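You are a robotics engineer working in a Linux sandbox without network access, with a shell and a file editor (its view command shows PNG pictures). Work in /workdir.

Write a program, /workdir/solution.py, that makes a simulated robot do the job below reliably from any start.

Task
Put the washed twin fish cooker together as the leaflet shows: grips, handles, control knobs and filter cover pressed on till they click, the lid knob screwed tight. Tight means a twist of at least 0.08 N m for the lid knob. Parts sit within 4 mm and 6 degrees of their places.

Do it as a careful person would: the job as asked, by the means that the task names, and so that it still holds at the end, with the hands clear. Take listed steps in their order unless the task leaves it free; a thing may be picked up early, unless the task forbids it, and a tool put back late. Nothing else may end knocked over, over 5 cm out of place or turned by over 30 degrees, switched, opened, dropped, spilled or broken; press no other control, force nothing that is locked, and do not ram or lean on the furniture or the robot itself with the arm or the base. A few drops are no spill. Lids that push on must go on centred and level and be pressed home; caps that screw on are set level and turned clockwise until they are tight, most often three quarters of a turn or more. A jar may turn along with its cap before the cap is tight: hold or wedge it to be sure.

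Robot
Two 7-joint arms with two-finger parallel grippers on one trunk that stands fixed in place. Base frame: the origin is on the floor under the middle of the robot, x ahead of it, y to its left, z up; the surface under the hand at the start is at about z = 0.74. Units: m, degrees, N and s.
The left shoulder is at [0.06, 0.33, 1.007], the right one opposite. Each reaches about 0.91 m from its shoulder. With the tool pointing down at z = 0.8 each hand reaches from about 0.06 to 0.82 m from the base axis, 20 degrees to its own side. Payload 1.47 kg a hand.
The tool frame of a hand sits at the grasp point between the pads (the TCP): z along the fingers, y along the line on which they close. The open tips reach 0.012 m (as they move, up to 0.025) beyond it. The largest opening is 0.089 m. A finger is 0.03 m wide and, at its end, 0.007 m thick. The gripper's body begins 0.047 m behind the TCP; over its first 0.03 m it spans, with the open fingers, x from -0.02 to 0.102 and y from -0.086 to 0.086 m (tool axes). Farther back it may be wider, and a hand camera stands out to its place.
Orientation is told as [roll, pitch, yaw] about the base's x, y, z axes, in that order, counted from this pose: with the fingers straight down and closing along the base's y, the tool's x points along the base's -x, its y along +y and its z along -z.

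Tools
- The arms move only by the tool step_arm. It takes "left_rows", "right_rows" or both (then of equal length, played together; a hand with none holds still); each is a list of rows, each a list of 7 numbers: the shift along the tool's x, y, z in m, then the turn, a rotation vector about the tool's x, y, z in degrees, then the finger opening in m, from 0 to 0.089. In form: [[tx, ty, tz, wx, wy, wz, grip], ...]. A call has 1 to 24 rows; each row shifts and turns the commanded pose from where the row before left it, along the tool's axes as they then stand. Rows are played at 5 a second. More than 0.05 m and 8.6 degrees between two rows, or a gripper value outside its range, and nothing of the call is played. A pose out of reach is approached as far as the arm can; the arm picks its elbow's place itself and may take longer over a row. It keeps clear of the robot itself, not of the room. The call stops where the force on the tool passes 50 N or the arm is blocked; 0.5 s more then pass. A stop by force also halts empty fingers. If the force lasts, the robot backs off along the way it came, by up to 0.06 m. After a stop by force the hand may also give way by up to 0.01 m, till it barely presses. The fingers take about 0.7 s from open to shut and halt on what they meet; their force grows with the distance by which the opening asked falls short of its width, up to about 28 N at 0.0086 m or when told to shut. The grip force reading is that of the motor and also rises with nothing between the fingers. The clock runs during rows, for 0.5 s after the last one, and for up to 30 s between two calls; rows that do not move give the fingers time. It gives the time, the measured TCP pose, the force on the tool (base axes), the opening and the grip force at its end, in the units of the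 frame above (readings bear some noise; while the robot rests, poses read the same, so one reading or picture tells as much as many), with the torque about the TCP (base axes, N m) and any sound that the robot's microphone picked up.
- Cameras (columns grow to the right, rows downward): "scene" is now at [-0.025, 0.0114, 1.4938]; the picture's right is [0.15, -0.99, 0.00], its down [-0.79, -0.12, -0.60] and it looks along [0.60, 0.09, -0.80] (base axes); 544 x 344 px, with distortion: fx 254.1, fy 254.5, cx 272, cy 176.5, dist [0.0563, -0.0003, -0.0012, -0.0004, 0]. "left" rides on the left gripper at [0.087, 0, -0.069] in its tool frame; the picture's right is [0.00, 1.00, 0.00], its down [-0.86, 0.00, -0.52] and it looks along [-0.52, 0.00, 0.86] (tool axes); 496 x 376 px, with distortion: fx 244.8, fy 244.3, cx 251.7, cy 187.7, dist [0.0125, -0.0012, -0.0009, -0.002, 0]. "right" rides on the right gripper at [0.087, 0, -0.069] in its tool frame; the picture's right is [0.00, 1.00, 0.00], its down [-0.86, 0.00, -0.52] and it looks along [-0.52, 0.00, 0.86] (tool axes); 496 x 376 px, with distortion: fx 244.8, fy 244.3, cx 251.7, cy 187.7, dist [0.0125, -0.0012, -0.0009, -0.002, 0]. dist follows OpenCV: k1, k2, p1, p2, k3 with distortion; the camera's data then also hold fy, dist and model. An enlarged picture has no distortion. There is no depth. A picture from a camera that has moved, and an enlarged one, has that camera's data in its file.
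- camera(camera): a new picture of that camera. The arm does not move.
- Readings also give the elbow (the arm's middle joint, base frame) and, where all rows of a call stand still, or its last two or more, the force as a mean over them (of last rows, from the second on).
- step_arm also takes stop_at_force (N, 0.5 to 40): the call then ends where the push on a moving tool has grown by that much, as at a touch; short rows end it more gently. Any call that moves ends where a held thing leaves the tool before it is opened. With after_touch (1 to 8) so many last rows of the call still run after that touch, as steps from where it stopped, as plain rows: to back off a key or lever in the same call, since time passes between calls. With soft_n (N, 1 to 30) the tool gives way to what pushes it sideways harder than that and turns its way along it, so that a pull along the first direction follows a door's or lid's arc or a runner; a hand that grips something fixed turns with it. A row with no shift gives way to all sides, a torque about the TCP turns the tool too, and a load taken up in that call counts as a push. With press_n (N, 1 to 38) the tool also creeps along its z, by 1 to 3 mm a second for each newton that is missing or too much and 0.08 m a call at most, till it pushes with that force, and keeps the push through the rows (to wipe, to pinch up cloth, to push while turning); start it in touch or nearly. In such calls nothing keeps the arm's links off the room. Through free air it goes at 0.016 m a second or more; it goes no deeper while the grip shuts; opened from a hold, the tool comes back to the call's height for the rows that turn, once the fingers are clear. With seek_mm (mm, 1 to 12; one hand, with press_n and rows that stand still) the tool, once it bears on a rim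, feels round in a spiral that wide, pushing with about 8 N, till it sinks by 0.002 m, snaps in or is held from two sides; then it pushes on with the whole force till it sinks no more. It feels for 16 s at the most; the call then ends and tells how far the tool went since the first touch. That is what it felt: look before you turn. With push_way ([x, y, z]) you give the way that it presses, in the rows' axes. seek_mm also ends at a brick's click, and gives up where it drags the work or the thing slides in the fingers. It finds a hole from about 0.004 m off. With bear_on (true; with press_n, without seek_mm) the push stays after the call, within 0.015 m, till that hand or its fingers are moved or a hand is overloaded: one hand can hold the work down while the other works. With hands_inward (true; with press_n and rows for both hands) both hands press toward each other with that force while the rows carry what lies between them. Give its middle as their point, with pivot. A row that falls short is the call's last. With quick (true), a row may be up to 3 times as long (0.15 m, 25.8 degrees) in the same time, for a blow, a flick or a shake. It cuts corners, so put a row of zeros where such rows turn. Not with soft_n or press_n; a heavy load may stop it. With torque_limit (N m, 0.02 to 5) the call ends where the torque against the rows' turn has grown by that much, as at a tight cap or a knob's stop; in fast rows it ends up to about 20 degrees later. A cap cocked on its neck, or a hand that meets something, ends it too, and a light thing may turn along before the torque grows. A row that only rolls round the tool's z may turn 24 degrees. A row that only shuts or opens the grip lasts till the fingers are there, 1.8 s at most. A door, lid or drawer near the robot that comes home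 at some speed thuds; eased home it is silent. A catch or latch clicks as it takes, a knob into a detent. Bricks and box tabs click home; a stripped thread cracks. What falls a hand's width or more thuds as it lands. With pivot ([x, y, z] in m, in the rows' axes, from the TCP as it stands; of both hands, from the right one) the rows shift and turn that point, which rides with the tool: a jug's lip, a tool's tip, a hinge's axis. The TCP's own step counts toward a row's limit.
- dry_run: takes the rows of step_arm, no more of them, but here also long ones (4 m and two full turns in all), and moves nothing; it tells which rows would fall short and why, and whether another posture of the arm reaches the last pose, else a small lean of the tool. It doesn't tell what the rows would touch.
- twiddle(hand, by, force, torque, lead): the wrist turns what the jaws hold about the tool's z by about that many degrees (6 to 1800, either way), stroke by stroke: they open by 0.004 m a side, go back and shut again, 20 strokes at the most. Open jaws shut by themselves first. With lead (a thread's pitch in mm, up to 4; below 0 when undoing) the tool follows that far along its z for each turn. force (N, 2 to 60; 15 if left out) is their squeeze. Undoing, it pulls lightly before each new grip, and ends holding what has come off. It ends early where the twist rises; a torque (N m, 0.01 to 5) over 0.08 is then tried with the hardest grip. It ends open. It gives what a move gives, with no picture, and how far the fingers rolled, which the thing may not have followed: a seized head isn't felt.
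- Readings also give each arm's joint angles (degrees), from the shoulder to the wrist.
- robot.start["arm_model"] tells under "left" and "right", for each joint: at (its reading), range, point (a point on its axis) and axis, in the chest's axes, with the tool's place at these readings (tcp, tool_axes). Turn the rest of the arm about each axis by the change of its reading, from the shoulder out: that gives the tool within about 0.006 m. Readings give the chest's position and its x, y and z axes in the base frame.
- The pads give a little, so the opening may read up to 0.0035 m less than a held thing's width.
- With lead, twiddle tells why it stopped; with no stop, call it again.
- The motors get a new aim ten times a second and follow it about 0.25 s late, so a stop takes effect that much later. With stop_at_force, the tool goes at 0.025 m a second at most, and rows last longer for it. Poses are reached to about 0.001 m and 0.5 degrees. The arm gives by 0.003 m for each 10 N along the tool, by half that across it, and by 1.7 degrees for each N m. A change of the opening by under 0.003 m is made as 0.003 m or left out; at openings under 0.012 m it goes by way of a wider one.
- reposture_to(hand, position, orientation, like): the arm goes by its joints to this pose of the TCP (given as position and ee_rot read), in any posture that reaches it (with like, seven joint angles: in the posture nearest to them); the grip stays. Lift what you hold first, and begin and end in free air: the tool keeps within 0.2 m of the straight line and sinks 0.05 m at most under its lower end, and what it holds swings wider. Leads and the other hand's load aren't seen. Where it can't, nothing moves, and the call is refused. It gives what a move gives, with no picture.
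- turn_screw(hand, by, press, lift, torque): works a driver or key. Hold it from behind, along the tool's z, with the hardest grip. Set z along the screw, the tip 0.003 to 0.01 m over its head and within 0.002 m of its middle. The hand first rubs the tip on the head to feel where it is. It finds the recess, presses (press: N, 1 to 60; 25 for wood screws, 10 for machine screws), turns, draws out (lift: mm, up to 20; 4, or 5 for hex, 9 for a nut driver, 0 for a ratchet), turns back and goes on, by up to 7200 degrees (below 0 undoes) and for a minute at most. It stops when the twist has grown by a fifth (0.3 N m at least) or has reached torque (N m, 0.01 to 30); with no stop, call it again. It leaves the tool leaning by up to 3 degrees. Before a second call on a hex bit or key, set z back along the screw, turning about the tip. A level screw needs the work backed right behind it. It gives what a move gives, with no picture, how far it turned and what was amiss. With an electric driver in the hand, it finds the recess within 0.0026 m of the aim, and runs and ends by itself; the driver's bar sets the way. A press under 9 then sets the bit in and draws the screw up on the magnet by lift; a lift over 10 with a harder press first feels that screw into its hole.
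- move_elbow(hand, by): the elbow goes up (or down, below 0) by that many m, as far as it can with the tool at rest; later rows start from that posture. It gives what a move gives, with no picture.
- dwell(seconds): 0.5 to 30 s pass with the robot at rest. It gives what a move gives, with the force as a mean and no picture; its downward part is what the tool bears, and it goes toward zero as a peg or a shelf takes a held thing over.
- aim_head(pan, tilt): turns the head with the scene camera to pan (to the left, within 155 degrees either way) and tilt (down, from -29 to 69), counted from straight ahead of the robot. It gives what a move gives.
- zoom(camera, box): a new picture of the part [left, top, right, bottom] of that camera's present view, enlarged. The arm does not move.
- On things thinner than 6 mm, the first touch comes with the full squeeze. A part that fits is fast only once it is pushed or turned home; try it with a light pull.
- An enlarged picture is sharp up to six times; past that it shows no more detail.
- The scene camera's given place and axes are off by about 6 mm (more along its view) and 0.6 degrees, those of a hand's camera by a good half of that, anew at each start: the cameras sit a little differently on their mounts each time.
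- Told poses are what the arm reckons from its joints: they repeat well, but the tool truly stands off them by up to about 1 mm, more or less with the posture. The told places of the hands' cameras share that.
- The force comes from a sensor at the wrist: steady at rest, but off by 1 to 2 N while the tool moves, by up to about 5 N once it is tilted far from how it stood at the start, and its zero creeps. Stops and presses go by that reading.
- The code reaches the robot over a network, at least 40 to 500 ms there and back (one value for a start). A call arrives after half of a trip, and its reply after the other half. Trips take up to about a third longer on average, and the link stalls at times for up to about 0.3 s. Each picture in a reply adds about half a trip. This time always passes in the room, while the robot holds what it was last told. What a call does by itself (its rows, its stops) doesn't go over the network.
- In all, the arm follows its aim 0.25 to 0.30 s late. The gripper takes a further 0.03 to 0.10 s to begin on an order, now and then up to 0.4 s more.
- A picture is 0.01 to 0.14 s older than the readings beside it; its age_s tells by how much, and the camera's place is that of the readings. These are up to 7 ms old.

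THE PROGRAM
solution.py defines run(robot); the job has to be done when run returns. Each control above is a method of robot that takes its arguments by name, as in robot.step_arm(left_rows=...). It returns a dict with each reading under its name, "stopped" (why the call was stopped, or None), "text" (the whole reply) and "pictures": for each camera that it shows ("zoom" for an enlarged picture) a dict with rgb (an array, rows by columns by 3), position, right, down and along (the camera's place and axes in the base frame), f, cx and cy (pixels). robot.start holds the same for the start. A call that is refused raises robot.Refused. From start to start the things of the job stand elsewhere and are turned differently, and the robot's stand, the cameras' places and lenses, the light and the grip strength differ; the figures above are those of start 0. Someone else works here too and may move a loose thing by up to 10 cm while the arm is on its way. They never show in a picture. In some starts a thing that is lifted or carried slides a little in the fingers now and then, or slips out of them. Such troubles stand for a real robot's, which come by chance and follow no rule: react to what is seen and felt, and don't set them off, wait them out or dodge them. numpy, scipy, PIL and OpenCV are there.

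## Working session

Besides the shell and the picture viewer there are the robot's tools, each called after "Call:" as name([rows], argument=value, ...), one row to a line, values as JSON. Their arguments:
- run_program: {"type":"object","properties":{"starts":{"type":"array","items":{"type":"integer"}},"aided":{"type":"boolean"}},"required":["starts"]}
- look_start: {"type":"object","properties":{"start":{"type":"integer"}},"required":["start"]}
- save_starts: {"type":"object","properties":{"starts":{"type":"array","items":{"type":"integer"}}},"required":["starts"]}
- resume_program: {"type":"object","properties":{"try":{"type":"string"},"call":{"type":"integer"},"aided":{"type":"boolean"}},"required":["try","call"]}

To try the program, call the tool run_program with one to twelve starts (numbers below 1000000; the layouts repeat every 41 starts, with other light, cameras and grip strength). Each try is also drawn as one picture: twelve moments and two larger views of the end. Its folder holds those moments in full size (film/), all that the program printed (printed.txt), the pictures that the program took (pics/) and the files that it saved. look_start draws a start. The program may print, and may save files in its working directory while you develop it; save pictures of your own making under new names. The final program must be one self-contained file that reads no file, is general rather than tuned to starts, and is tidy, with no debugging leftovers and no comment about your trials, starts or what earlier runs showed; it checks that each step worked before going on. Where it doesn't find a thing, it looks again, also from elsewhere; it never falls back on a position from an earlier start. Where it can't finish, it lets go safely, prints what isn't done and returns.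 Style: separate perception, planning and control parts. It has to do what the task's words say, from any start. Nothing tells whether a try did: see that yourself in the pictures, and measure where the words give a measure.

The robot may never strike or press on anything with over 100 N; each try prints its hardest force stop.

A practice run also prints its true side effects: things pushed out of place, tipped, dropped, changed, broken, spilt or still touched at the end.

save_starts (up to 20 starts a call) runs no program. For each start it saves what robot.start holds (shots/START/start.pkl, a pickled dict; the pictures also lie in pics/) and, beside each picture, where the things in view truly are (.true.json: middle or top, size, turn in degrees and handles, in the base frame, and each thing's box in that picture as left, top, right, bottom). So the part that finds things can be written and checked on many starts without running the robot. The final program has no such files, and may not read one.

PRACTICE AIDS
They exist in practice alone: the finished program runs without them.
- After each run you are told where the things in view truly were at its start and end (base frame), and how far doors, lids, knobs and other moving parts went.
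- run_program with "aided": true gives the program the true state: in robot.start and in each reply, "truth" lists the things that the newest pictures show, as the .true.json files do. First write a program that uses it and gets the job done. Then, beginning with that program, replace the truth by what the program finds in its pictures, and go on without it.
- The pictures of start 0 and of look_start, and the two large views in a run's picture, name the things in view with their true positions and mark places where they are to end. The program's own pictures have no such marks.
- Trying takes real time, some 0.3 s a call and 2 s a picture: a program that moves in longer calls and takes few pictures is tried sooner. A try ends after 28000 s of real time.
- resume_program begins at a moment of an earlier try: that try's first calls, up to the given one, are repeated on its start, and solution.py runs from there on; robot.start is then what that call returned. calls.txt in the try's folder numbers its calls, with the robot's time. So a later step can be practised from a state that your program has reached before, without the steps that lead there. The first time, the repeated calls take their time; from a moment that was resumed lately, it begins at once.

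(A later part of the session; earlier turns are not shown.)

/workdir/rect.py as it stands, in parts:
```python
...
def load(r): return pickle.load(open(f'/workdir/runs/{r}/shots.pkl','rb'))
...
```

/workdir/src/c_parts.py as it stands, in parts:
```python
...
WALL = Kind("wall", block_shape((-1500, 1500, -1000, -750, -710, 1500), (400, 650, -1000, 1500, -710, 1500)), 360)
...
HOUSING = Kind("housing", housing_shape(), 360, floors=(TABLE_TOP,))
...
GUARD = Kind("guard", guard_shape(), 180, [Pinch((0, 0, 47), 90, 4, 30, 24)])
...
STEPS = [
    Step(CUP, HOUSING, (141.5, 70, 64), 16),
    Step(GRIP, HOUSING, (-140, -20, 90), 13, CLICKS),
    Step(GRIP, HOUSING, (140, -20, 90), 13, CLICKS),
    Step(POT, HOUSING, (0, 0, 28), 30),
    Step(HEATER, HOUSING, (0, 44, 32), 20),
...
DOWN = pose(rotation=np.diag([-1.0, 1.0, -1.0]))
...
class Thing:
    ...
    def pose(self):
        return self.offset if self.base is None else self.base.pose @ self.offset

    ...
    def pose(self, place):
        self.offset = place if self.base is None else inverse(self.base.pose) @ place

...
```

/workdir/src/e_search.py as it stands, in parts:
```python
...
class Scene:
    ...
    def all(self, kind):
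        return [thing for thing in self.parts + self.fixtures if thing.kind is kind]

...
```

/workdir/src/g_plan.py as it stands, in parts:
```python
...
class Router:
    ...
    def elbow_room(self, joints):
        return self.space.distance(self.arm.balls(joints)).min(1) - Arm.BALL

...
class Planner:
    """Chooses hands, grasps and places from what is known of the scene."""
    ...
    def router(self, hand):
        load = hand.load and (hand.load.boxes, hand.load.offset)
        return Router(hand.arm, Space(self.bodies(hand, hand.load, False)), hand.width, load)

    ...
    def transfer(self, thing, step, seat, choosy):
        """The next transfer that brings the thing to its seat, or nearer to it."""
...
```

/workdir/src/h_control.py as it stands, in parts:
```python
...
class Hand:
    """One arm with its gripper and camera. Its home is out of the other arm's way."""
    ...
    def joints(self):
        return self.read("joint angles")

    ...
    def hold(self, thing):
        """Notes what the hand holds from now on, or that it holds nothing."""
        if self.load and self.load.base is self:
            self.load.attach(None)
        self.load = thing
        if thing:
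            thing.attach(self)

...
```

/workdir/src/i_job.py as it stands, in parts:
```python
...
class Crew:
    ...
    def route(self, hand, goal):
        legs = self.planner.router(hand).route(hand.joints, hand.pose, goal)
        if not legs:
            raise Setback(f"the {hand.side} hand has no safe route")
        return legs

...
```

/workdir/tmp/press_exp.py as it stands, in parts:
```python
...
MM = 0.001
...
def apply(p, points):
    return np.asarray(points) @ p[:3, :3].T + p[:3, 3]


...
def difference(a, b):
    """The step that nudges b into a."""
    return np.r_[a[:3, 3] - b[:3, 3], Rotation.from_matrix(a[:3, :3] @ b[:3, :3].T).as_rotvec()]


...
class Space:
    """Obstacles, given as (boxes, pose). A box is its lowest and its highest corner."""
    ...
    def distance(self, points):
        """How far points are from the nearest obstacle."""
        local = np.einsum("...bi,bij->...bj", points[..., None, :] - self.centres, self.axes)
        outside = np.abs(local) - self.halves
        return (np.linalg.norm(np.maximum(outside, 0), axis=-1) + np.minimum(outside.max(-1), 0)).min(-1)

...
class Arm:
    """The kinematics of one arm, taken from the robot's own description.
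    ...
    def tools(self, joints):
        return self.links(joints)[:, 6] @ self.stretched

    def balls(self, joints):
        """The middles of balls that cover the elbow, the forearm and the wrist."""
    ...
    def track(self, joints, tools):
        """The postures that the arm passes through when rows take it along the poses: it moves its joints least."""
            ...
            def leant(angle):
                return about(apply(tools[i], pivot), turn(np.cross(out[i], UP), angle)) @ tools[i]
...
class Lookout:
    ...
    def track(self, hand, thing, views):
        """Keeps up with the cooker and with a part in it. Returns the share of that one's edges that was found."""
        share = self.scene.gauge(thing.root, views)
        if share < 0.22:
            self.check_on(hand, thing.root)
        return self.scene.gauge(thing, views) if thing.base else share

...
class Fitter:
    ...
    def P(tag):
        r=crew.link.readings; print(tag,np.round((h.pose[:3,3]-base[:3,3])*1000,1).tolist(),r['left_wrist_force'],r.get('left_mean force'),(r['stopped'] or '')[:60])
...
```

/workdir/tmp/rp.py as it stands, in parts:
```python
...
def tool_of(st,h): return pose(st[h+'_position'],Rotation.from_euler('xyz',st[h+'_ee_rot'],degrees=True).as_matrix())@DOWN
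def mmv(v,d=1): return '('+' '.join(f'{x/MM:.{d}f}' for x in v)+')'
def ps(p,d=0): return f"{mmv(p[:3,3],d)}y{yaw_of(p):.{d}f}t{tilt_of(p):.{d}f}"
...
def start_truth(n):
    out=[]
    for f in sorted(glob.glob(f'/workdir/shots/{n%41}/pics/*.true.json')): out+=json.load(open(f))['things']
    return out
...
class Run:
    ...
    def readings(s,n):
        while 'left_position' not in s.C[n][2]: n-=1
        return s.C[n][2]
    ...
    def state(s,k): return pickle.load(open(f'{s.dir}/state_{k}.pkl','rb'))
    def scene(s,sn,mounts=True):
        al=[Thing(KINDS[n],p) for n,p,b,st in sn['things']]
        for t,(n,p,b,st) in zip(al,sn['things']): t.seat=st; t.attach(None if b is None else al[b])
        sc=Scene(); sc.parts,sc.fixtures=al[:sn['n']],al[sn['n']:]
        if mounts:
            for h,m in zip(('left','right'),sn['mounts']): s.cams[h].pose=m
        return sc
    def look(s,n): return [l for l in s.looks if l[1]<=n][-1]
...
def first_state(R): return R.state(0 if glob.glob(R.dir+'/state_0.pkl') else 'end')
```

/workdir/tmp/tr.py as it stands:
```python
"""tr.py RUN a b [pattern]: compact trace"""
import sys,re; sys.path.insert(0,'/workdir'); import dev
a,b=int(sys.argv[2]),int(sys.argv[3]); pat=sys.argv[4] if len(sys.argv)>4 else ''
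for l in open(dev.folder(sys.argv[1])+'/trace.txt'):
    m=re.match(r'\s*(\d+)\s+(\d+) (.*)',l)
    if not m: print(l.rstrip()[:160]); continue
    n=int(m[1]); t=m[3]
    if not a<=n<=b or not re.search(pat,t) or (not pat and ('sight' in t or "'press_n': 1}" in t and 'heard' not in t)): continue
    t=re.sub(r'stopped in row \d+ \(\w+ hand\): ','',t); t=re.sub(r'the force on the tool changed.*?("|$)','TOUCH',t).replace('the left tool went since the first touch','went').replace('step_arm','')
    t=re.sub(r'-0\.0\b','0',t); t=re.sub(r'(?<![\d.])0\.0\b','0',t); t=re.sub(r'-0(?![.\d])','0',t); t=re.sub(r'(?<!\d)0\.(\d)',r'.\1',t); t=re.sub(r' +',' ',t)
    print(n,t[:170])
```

```bash
cd /workdir/tmp && cat > w1.py <<'E'
from rp import *
import glob
# all contacts of links with the room, and the model's room at those moments; plus closest approaches without contact
rows=[]
for d in sorted(glob.glob('../runs/029_start*')):
    R=Run(d.split('/')[-1]); S=R.scene(first_state(R)); st=R.C[0][2]; arm=Arm(st,'right',(20,35,5)); W=S.all(WALL)[0]; sp=Space([(W.boxes,W.pose)])
    edge=apply(W.pose,(0,-0.75,0))[1]; tab=[t for t in start_truth(R.start) if 'table' in t['name'] or 'counter' in t['name']]
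    best=[]
    for n,(k,kw,r) in enumerate(R.C):
        if 'right_joint angles' not in r: continue
        q=np.array(r['right_joint angles']); b=arm.balls(q); dist=sp.distance(b)[0]-Arm.BALL; hit=re.findall(r'the \w+ [\w ]+ leant[^\n]*',r.get('text',''))
        if hit: print(' ',R.start,n,k,hit[0][4:50],'room',round(dist.min()*1000),'ball',dist.argmin(),q.tolist(),r['right_elbow'],mmv(b[0,dist.argmin()],0))
        else: best.append((round(dist.min()*1000),n,int(dist.argmin())))
    print(R.start,'edge',round(edge,3),ps(W.pose,1),sorted(best)[:3])
E
python w1.py; python - <<'E'
import json,glob
t=json.load(open(glob.glob('/workdir/shots/5/pics/*scene*.true.json')[0])); print(t.keys()); print([x['name'] for x in t['things']]); print(t['things'][3]); print({k:v for k,v in t.items() if k!='things'})
E
```

```text
41 edge -0.498 (654.8 252.3 709.9)y-0.1t0.0 [(3, 2, 0), (4, 0, 0), (4, 1, 0)]
42 edge -0.562 (572.9 187.8 710.0)y-0.5t0.0 [(14, 0, 0), (14, 1, 0), (35, 774, 8)]
43 edge -0.483 (661.0 267.2 710.1)y-0.5t0.0 [(-19, 0, 0), (-19, 1, 0), (29, 932, 8)]
44 edge -0.487 (584.1 263.4 710.0)y1.0t0.0 [(-3, 0, 0), (-3, 1, 0), (-3, 2, 0)]
45 edge -0.501 (590.0 249.4 710.0)y-0.3t0.0 [(0, 0, 0), (0, 1, 0), (30, 708, 0)]
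  46 323 step_arm right forearm leant on something, up to 16 N room -9 ball 0 [-70.2, 7.8, 69.0, 131.5, -17.4, 45.7, -93.3] [0.1261, -0.369, 1.2949] (124 -448 1285)
  46 337 step_arm right forearm leant on something, up to 24 N room -10 ball 0 [-69.1, 8.1, 68.1, 131.2, -17.7, 46.1, -92.7] [0.1269, -0.3689, 1.2938] (125 -449 1284)
  46 338 step_arm right forearm leant on something, up to 10 N room 28 ball 0 [-72.1, -0.2, 70.6, 129.7, -6.5, 49.5, -101.0] [0.1119, -0.33, 1.2998] (110 -410 1300)
  46 353 step_arm right forearm leant on something, up to 17 N room -9 ball 0 [-71.5, 7.7, 70.3, 131.2, -17.5, 46.4, -92.5] [0.125, -0.368, 1.295] (123 -448 1285)
  46 368 step_arm right forearm leant on something, up to 21 N room -10 ball 0 [-70.7, 8.1, 69.7, 130.7, -17.6, 47.0, -92.8] [0.1261, -0.3701, 1.2949] (124 -449 1284)
  46 369 step_arm right forearm leant on something, up to 19 N room 32 ball 0 [-73.8, -1.0, 72.2, 129.2, -5.7, 50.3, -101.6] [0.1111, -0.3271, 1.2999] (109 -407 1302)
  46 381 step_arm right forearm leant on something, up to 15 N room -9 ball 0 [-70.7, 7.7, 69.5, 131.6, -17.7, 45.5, -92.3] [0.125, -0.3681, 1.2951] (123 -447 1285)
  46 395 step_arm right forearm leant on something, up to 26 N room -9 ball 0 [-71.4, 7.7, 70.2, 131.1, -16.8, 46.1, -93.5] [0.125, -0.368, 1.2952] (123 -448 1285)
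  46 396 step_arm right forearm leant on something, up to 16 N room 30 ball 0 [-74.4, -0.5, 72.9, 129.0, -5.8, 50.4, -101.6] [0.1119, -0.329, 1.3] (110 -409 1301)
46 edge -0.505 (582.9 244.6 709.9)y-1.2t0.0 [(-4, 0, 0), (-4, 1, 0), (29, 339, 0)]
47 edge -0.543 (649.9 206.6 710.0)y-0.9t0.0 [(16, 0, 0), (16, 1, 0), (53, 366, 0)]
48 edge -0.507 (590.7 243.3 709.8)y-0.6t0.0 [(12, 0, 0), (12, 1, 0), (55, 752, 0)]
  49 294 step_arm right forearm leant on something, up to 69 N room -14 ball 0 [-69.9, 15.0, 60.2, 131.1, -21.0, 42.7, 36.0] [0.138, -0.409, 1.2832] (123 -486 1265)
49 edge -0.529 (589.5 220.8 709.9)y-0.1t0.0 [(-21, 0, 0), (-21, 1, 0), (-19, 288, 0)]
  50 301 step_arm right forearm leant on something, up to 58 N room 13 ball 0 [-66.1, 8.7, 65.2, 140.5, -15.4, 35.9, 17.3] [0.1302, -0.3712, 1.293] (129 -450 1282)
  50 302 step_arm right forearm leant on something, up to 39 N room 62 ball 0 [-69.5, -2.0, 69.5, 139.7, 1.0, 40.1, 5.2] [0.1091, -0.32, 1.3] (109 -400 1303)
  50 580 reposture_to right forearm leant on something, up to 58 N room 19 ball 0 [16.9, -60.0, 24.6, 156.9, 33.2, 55.3, -26.4] [-0.166, -0.3761, 1.195] (-129 -441 1224)
  50 610 reposture_to right forearm leant on something, up to 60 N room 21 ball 0 [17.0, -59.1, 25.6, 156.3, 34.2, 54.9, -27.2] [-0.1642, -0.3749, 1.198] (-126 -439 1228)
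50 edge -0.526 (601.9 224.3 710.2)y-0.7t0.0 [(21, 505, 0), (32, 0, 0), (32, 1, 0)]
dict_keys(['time_s', 'things'])
['fish cooker housing', 'enamel oil pot', 'heater unit', 'element guard', 'small fry basket', 'small fry basket', 'drip cup', 'fish cooker lid', 'grease filter', 'charcoal filter', 'red heat knob', 'white timer knob', 'basket handle', 'side grip', 'basket handle', 'side grip']
{'name': 'element guard', 'centre': [0.508, -0.363, 0.778], 'size': [0.2, 0.14, 0.06], 'yaw': -166.0, 'tilt': 0, 'foot_top_z': [0.748, 0.808], 'box': [383, 163, 446, 216]}
{'time_s': 0.0}
```

```bash
cd /workdir/tmp && cat >> rp.py <<'E'
class FakeLink:
    def __init__(s,R): s.readings={**R.C[0][2],'pictures':R.first}
def crew_at(R,n,sn=None):
    """hands, scene and planner as they were after call n"""
    L=FakeLink(R); H=[Hand(L,'left',(0,15,-15),(0.41,0.29,0.15),20),Hand(L,'right',*RIGHT)]
    L.readings=R.readings(n); sn=sn or R.look(n)[3]; S=R.scene(sn)
    for h,m in zip(H,sn['mounts']): h.camera.pose=m
    return H,S,Planner(S,H)
RIGHT=((20,35,5),(0.44,0.09,0.55),90)
E
cat > w2.py <<'E'
from rp import *
R=Run('029_start46'); H,S,P=crew_at(R,318,R.state(7))
for n in range(318,324):
    k,kw,r=R.C[n]
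    if 'right_joint angles' in r: print(n,k,r['right_position'],r['right_joint angles'],r['right_elbow'],np.round(kw.get('like',[0])).tolist(),len(kw.get('right_rows',[])))
h=H[1]; g=S.all(GUARD)[0]; step=STEPS[7]; plan=P.transfer(g,step,S.all(HOUSING)[0].pose@pose(np.array(step.seat)*MM),True)
H[0].link.readings=R.readings(320)
ro=P.router(h); legs=ro.route(h.joints,h.pose,g.pose@plan.grasp.hold@pose((0,0,-.045)))
for l in legs: print(l.swing,mmv(l.tools[-1][:3,3],0),np.round(l.joints[-1]).tolist(),round(ro.elbow_room(l.joints).min()*1000))
q=np.array(R.C[322][2]['right_joint angles']); J=h.arm.track(q,legs[-1].tools); print(np.round(J[::3]), np.round(ro.elbow_room(J)*1000))
E
python w2.py
```

```text
319 reposture_to [0.5, -0.2394, 1.557] [-12.3, -29.5, 15.1, 96.8, 27.5, 23.0, -18.0] [-0.0349, -0.295, 1.287] [-35.0, -10.0, -0.0, 103.0, -0.0, 67.0, -0.0] 0
320 step_arm [0.4998, -0.2398, 1.557] [-12.3, -29.5, 15.0, 96.8, 27.5, 23.0, -18.0] [-0.0349, -0.295, 1.287] [0] 0
321 step_arm [0.4999, -0.2398, 1.5569] [-12.3, -29.5, 15.0, 96.8, 27.5, 23.0, -18.0] [-0.0349, -0.295, 1.287] [0] 1
322 reposture_to [0.506, -0.3585, 1.0203] [-67.5, -15.5, 59.9, 116.2, 9.3, 70.0, -115.1] [0.082, -0.2642, 1.2959] [-73.0, -18.0, 64.0, 116.0, 13.0, 70.0, -118.0] 0
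323 step_arm [0.5055, -0.3599, 0.8667] [-70.2, 7.8, 69.0, 131.5, -17.4, 45.7, -93.3] [0.1261, -0.369, 1.2949] [0] 8
False (500 -240 1557) [-12.0, -30.0, 15.0, 97.0, 28.0, 23.0, -18.0] 61
True (506 -359 1020) [-73.0, -18.0, 64.0, 116.0, 13.0, 70.0, -118.0] 61
False (506 -359 850) [-103.0, -29.0, 98.0, 131.0, 34.0, 48.0, -130.0] 29
[[ -67.  -15.   60.  116.    9.   70. -115.]
 [ -68.  -13.   63.  122.    8.   63. -114.]
 [ -71.   -9.   67.  127.    4.   55. -110.]
 [ -74.    1.   72.  130.   -7.   48. -101.]
 [ -68.   12.   67.  132.  -23.   44.  -89.]] [ 73.  72.  71.  70.  69.  67.  65.  56.  42.  23.   2. -15. -27.]
```

```bash
cd /workdir && python tmp/tr.py 029_start41 595 650 | cut -c1-160 | head -22; echo; python tmp/tr.py 029_start42 650 700 | cut -c1-160 | head -22;  echo; python tmp/tr.py 029_start43 790 835 | cut -c1-200 | head -22
```

```text
598  gripped 41.0 27.6 [-.4, -.6, .2]
601  load .80 (0 0 0)[0 0 0] ERR(0 -1 0)y0t0/0
603  > (522.7 0 776.4) F [-.7, -.3, 1.3] w 41.0 ["TOUCH]
607  plan left FINAL hold (0 0 31)y180t180 tilt 0 open 63/41 to (626 264 887)y-83t0 .1s
614  measure grease filter .72 (525 0 748)y180t0 (.2 0 0)[0 0 -.1] ERR(0 0 0)y0t0/0
614  measure grease filter .72 (525 0 748)y0t0 (-.6 0 -.8)[-.1 .9 0] ERR(0 0 0)y0t0/0
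614  plan left FINAL hold (0 0 31)y0t180 tilt 0 open 63/41 to (626 264 887)y-83t0 .1s
616  measure grease filter .73 (525 0 748)y0t0 (0 0 0)[0 0 0] ERR(0 0 0)y0t0/0
616  measure grease filter .73 (525 0 748)y0t0 (1.2 0 -.8)[-.1 6.3 0] ERR(0 0 0)y0t0/0
624 SETBACK the fingers missed the grease filter
631  gauge housing .67 (-.1 .2 0)[0 0 0]ERR(2 -1 0)y0t0/0
631  gauge lid .89 (-.1 .1 0)[0 0 0]ERR(0 0 -1)y0t0/0 seat (-.5 0 0)[0 0 -.2]
636  measure grease filter .89 (526 0 748)y0t0 (.9 .1 -.1)[0 0 .2] ERR(0 -1 0)y0t0/0
636  plan left FINAL hold (0 0 28)y-90t180 tilt 0 open 79/57 to (626 265 887)y97t0 .1s
643  measure grease filter .75 (525 0 748)y0t0 (-1.0 0 0)[0 0 -.1] ERR(-1 -1 0)y0t0/0

654  gripped 40.8 27.6 [.5, -.3, -.6]
658  load .81 (0 0 0)[0 0 0] ERR(0 -1 0)y0t0/1
662  > (475.2 -75.0 776.8) F [.4, -.3, -.2] w 40.8 ["TOUCH]
666  plan left FINAL hold (0 0 31)y180t180 tilt 0 open 63/41 to (566 217 887)y161t0 .2s
673  measure charcoal filter .92 (475 -73 748)y120t0 (-.3 2.0 0)[0 0 .1] ERR(0 0 0)y0t0/0
679 SETBACK the fingers missed the charcoal filter
684  gauge housing .60 (0 .1 0)[0 0 0]ERR(-1 1 0)y0t0/0
684  gauge lid .80 (0 .1 0)[0 0 0]ERR(0 1 -1)y0t0/0 seat (.4 .4 0)[0 0 -.2]
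689  measure charcoal filter .89 (479 -74 748)y120t0 (3.6 -.3 0)[0 0 .3] ERR(0 -1 0)y0t0/0
689  plan left FINAL hold (0 0 28)y-90t180 tilt 0 open 79/57 to (566 217 887)y161t0 .2s
695  measure charcoal filter .94 (479 -72 748)y120t0 (.3 1.3 0)[0 0 -.1] ERR(0 1 0)y0t0/0

795  measure charcoal filter .93 (500 -50 748)y0t0 (-.1 .1 0)[0 0 .1] ERR(0 0 0)y0t0/0
803 SETBACK the fingers missed the charcoal filter
809  gauge housing .57 (0 -.5 0)[0 0 0]ERR(1 -1 1)y0t0/0
809  gauge lid .74 (-.1 0 0)[0 0 0]ERR(0 0 -1)y0t0/0 seat (-.8 -.6 0)[0 0 -.3]
815  measure charcoal filter .89 (501 -51 748)y0t0 (1.4 -.8 0)[0 0 -.2] ERR(0 -1 0)y0t0/0
815  plan left FINAL hold (0 0 31)y0t180 tilt 0 open 63/41 to (628 248 887)y-13t0 .2s
822  measure charcoal filter .92 (501 -50 748)y0t0 (0 .7 0)[0 0 0] ERR(0 0 0)y0t0/0
829  > (501.2 -50.2 781.5) F [0, -.2, 2.1] w 0 ['the force on the tool passed its limit at 50 N (the readings are from after the stop); the commanded pose is now the mea']
829 SETBACK the left hand was the force on the tool passed its limit at 50 N (the readings are from after the stop); the commanded pose is now the measured one
830  > (501.9 -49.9 790.3) F [0, .3, .4] w 0 ['the held thing left the tool; the commanded pose is now the measured one']
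830 SETBACK the left hand was the held thing left the tool; the commanded pose is now the measured one
833  gauge housing .61 (0 .1 0)[0 0 .1]ERR(1 -1 1)y0t0/0
833  gauge lid .73 (.2 .3 0)[0 0 -.1]ERR(0 0 -1)y0t0/0 seat (-.9 -.9 0)[0 0 -.3]
```

```bash
cd /workdir/tmp && cat > cl.py <<'E'
"""python cl.py RUN a b : calls"""
from rp import *
R=Run(sys.argv[1])
for n in range(int(sys.argv[2]),int(sys.argv[3])+1):
    k,kw,r=R.C[n]
    if 'left_position' not in r or k in('camera','zoom'): print(n,k); continue
    h='right' if 'right_rows' in kw or kw.get('hand')=='right' else 'left'; rows=kw.get(h+'_rows',[])
    ex=[l[:90] for l in r['text'].split('\n') if not l.startswith(('left_','right_','chest','head','clock','stops so','left joints','right joints'))]
    print(n,k[:4],h[0],len(rows),{a[:5]:b for a,b in kw.items() if a in('press_n','seek_mm','by','stop_at_force')} or '',f"g{rows[-1][6]*1000:.0f}" if rows else '',mmv(np.array(r[h+'_position'])),r[h+'_ee_rot'],r[h+'_wrist_force'],'w',round(r[h+'_gripper_width']*1000,1),r[h+'_finger_force'],*ex)
E
python cl.py 029_start42 673 679; python cl.py 029_start42 696 702;  python cl.py 029_start43 822 830; python cl.py 029_start41 617 624
```

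```text
673 zoom
674 step l 2  g63 (475.0 -73.6 823.9) [-0.3, 0.0, 120.4] [0.4, 0.0, -0.5] w 62.8 0.0
675 step l 2  g63 (475.5 -73.5 823.9) [0.2, -0.2, 119.9] [0.3, 0.1, -0.3] w 62.8 0.1
676 step l 2  g63 (475.3 -73.2 823.5) [-0.1, 0.4, 120.4] [0.0, 0.1, -0.4] w 62.8 0.1
677 step l 8 {'stop_': 6} g63 (475.2 -73.4 778.3) [-0.2, -0.2, 119.9] [0.3, 0.0, -0.3] w 62.8 0.1
678 step l 1  g0 (474.5 -74.9 781.2) [0.0, -0.1, 119.7] [-1.7, -1.2, 5.7] w 0.0 21.3
679 step l 1  g63 (474.6 -75.2 781.3) [0.0, -0.1, 119.7] [0.0, 0.0, -0.2] w 62.8 0.0
696 step l 2  g79 (479.5 -72.6 821.6) [0.1, 0.0, -149.5] [0.3, 0.0, -0.1] w 78.8 0.1
697 step l 2  g79 (478.4 -72.2 821.5) [-0.4, 0.1, -150.0] [0.2, 0.0, -0.5] w 78.8 0.2
698 step l 2  g79 (478.3 -72.1 821.6) [0.1, 0.0, -149.5] [0.0, 0.1, -0.4] w 78.8 0.0
699 step l 8 {'stop_': 6} g79 (479.0 -72.8 776.6) [0.1, 0.0, -149.5] [0.1, 0.0, 0.1] w 78.8 0.1
700 step l 2 {'stop_': 6} g79 (479.0 -72.8 776.8) [0.1, 0.0, -149.5] [0.0, -0.3, 0.0] w 78.8 0.1
701 step l 2 {'stop_': 6} g79 (479.0 -71.9 775.6) [0.1, 0.0, -150.0] [0.3, -0.2, -0.2] w 78.8 0.0
702 step l 1  g0 (479.7 -72.0 775.7) [-0.3, 0.1, -150.0] [0.1, 0.0, -0.3] w 57.1 27.8
822 zoom
823 step l 2  g63 (501.7 -50.7 824.6) [0.0, 0.0, 179.9] [-0.1, -0.1, 0.3] w 62.9 0.1
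824 step l 2  g63 (500.4 -49.7 823.7) [-0.1, 0.4, 179.4] [0.0, -0.3, 0.1] w 62.9 0.1
825 step l 2  g63 (501.9 -50.8 823.6) [0.0, -0.1, 180.0] [0.1, 0.2, 0.3] w 62.9 0.1
826 step l 8 {'stop_': 6} g63 (501.3 -49.7 777.7) [0.0, -0.1, 180.0] [-0.1, 0.2, 0.3] w 62.9 0.1
827 step l 2 {'stop_': 6} g63 (501.1 -49.9 779.0) [0.0, 0.0, 180.0] [0.0, 0.1, 0.3] w 62.9 0.0
828 step l 2 {'stop_': 6} g63 (501.4 -50.9 779.0) [0.0, -0.1, 179.9] [-0.1, 0.0, 0.4] w 62.9 0.1
829 step l 1  g0 (501.2 -50.2 781.5) [0.1, 0.1, 179.6] [0.0, -0.2, 2.1] w 0.0 21.4 stopped in row 1 (left hand): the force on the tool passed its limit at 50 N (the readings
830 step l 7 {'stop_': 10} g0 (501.9 -49.9 790.3) [0.2, 0.2, 179.6] [0.0, 0.3, 0.4] w 0.0 23.0 stopped in row 3 (left hand): the held thing left the tool; the commanded pose is now the 
617 step l 2  g63 (525.5 0.2 823.7) [0.1, -0.1, 179.5] [0.0, -0.4, 0.3] w 62.4 0.0
618 step l 2  g63 (524.6 -1.1 823.8) [0.1, -0.1, -180.0] [-0.5, 0.3, 0.3] w 62.4 0.1
619 step l 2  g63 (525.8 -0.3 823.6) [-0.5, -0.2, -180.0] [0.0, -0.1, 0.1] w 62.4 0.0
620 step l 8 {'stop_': 6} g63 (525.1 -0.5 778.3) [0.1, -0.1, 180.0] [-0.3, -0.3, 0.5] w 62.4 0.1
621 step l 2 {'stop_': 6} g63 (525.5 -0.4 779.6) [0.0, 0.2, 179.5] [0.1, -0.4, 0.6] w 62.4 0.0
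622 step l 2 {'stop_': 6} g63 (525.4 -0.4 778.2) [0.0, 0.2, -180.0] [-0.3, -0.1, 0.6] w 62.4 0.0
623 step l 1  g0 (526.1 0.4 780.5) [0.1, 0.4, -180.0] [0.4, 1.3, 5.5] w 0.0 22.4
624 step l 1  g63 (526.2 0.0 780.1) [0.1, 0.2, 179.9] [0.0, -0.3, 0.3] w 62.8 0.0
```

```bash
cd /workdir/tmp && cat > er.py <<'E'
from rp import *
E=[];pairs=[]
for run in ('029_start42','029_start45','029_start48'):
    R=Run(run); c=None; prev=None; chain=0
    for n,(k,kw,r) in enumerate(R.C):
        if k=='reposture_to' and kw['hand']=='left':
            c=None if 'refused' in r else pose(kw['position'],Rotation.from_euler('xyz',kw['orientation'],degrees=True).as_matrix())@DOWN; prev=None; chain=0
            if c is not None: e=difference(tool_of(r,'left'),c); E.append((0,0,*e)); prev=e
        elif k=='step_arm' and 'left_rows' in kw:
            if 'press_n' in kw: c=None; continue
            if r['stopped']: c=None; continue
            if c is None: continue
            L=0
            for row in kw['left_rows']:
                c=c@pose(row[:3],Rotation.from_rotvec(row[3:6],degrees=True).as_matrix()); L+=np.linalg.norm(row[:3])
            e=difference(tool_of(r,'left'),c); chain+=1
            if L>0:
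                E.append((chain,L,*e))
                if prev is not None: pairs.append((L,*prev,*e))
                prev=e
        elif k=='twiddle': c=None
E=np.array(E); P=np.array(pairs); sc=np.r_[[1000]*3,[57.3]*3]
for a,b in ((0,0),(1,1),(2,3),(4,7),(8,15),(16,99)):
    x=E[(E[:,0]>=a)&(E[:,0]<=b)][:,2:]*sc
    if len(x): print(a,b,len(x),'med',np.median(x,0).round(2),'sd',(1.48*np.median(abs(x-np.median(x,0)),0)).round(2),'max',abs(x).max(0).round(1))
for a,b in ((0,.003),(.003,.06),(.06,9)):
    x=P[(P[:,0]>a)&(P[:,0]<=b)]; x=x[abs(x[:,1:]*np.r_[sc,sc]).max(1)<3]; print(a,b,len(x),[round(np.corrcoef(x[:,1+i],x[:,7+i])[0,1],2) for i in range(6)],((x[:,7:]-x[:,1:7])*sc).std(0).round(2))
E
python er.py
```

```text
0 0 167 med [-0.09 -0.11  0.    0.   -0.03 -0.01] sd [0.42 0.55 0.4  0.14 0.15 0.15] max [1.5 2.1 0.9 0.4 0.5 0.3]
1 1 89 med [-0.13  0.01 -0.07  0.    0.   -0.  ] sd [0.26 0.38 0.35 0.15 0.14 0.16] max [1.1 1.1 0.9 0.3 0.4 0.3]
2 3 132 med [ 0.01 -0.1   0.14  0.01  0.   -0.  ] sd [0.39 0.37 0.34 0.15 0.14 0.15] max [0.8 1.4 0.9 0.3 0.4 0.4]
4 7 230 med [-0.01  0.06  0.16 -0.   -0.02 -0.03] sd [0.35 0.35 0.37 0.14 0.15 0.17] max [1.3 1.1 1.2 0.3 1.6 0.6]
8 15 381 med [-0.    0.05  0.14  0.02  0.02 -0.02] sd [0.46 0.44 0.49 0.16 0.16 0.16] max [4.8 4.6 2.2 1.3 1.7 0.7]
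16 99 53 med [-0.    0.04  0.1  -0.01 -0.02 -0.  ] sd [0.57 0.54 0.82 0.17 0.11 0.18] max [1.4 1.5 1.5 0.3 1.1 0.3]
0 0.003 508 [np.float64(0.4), np.float64(0.44), np.float64(0.55), np.float64(0.25), np.float64(0.42), np.float64(0.18)] [0.47 0.49 0.42 0.18 0.2  0.2 ]
0.003 0.06 167 [np.float64(0.34), np.float64(0.41), np.float64(0.43), np.float64(0.23), np.float64(0.23), np.float64(0.28)] [0.44 0.4  0.39 0.17 0.21 0.19]
0.06 9 206 [np.float64(0.17), np.float64(0.23), np.float64(0.39), np.float64(0.09), np.float64(0.24), np.float64(0.38)] [0.56 0.51 0.48 0.19 0.17 0.17]
```

```bash
cd /workdir && ls && wc -l src/*.py && nproc
```

```text
__pycache__
ba.py
build.py
dev.py
devhooks.py
devlib.py
devshapes.py
dimfit.py
lab.py
lg.sh
montage.py
old
ortho.py
pics
rect.py
runs
shots
shw.py
solution.py
src
start0
tmp
   154 src/a_geometry.py
   105 src/b_shape.py
   413 src/c_parts.py
   281 src/d_vision.py
   250 src/e_search.py
   156 src/f_arm.py
   387 src/g_plan.py
   162 src/h_control.py
   441 src/i_job.py
  2349 total
2
```

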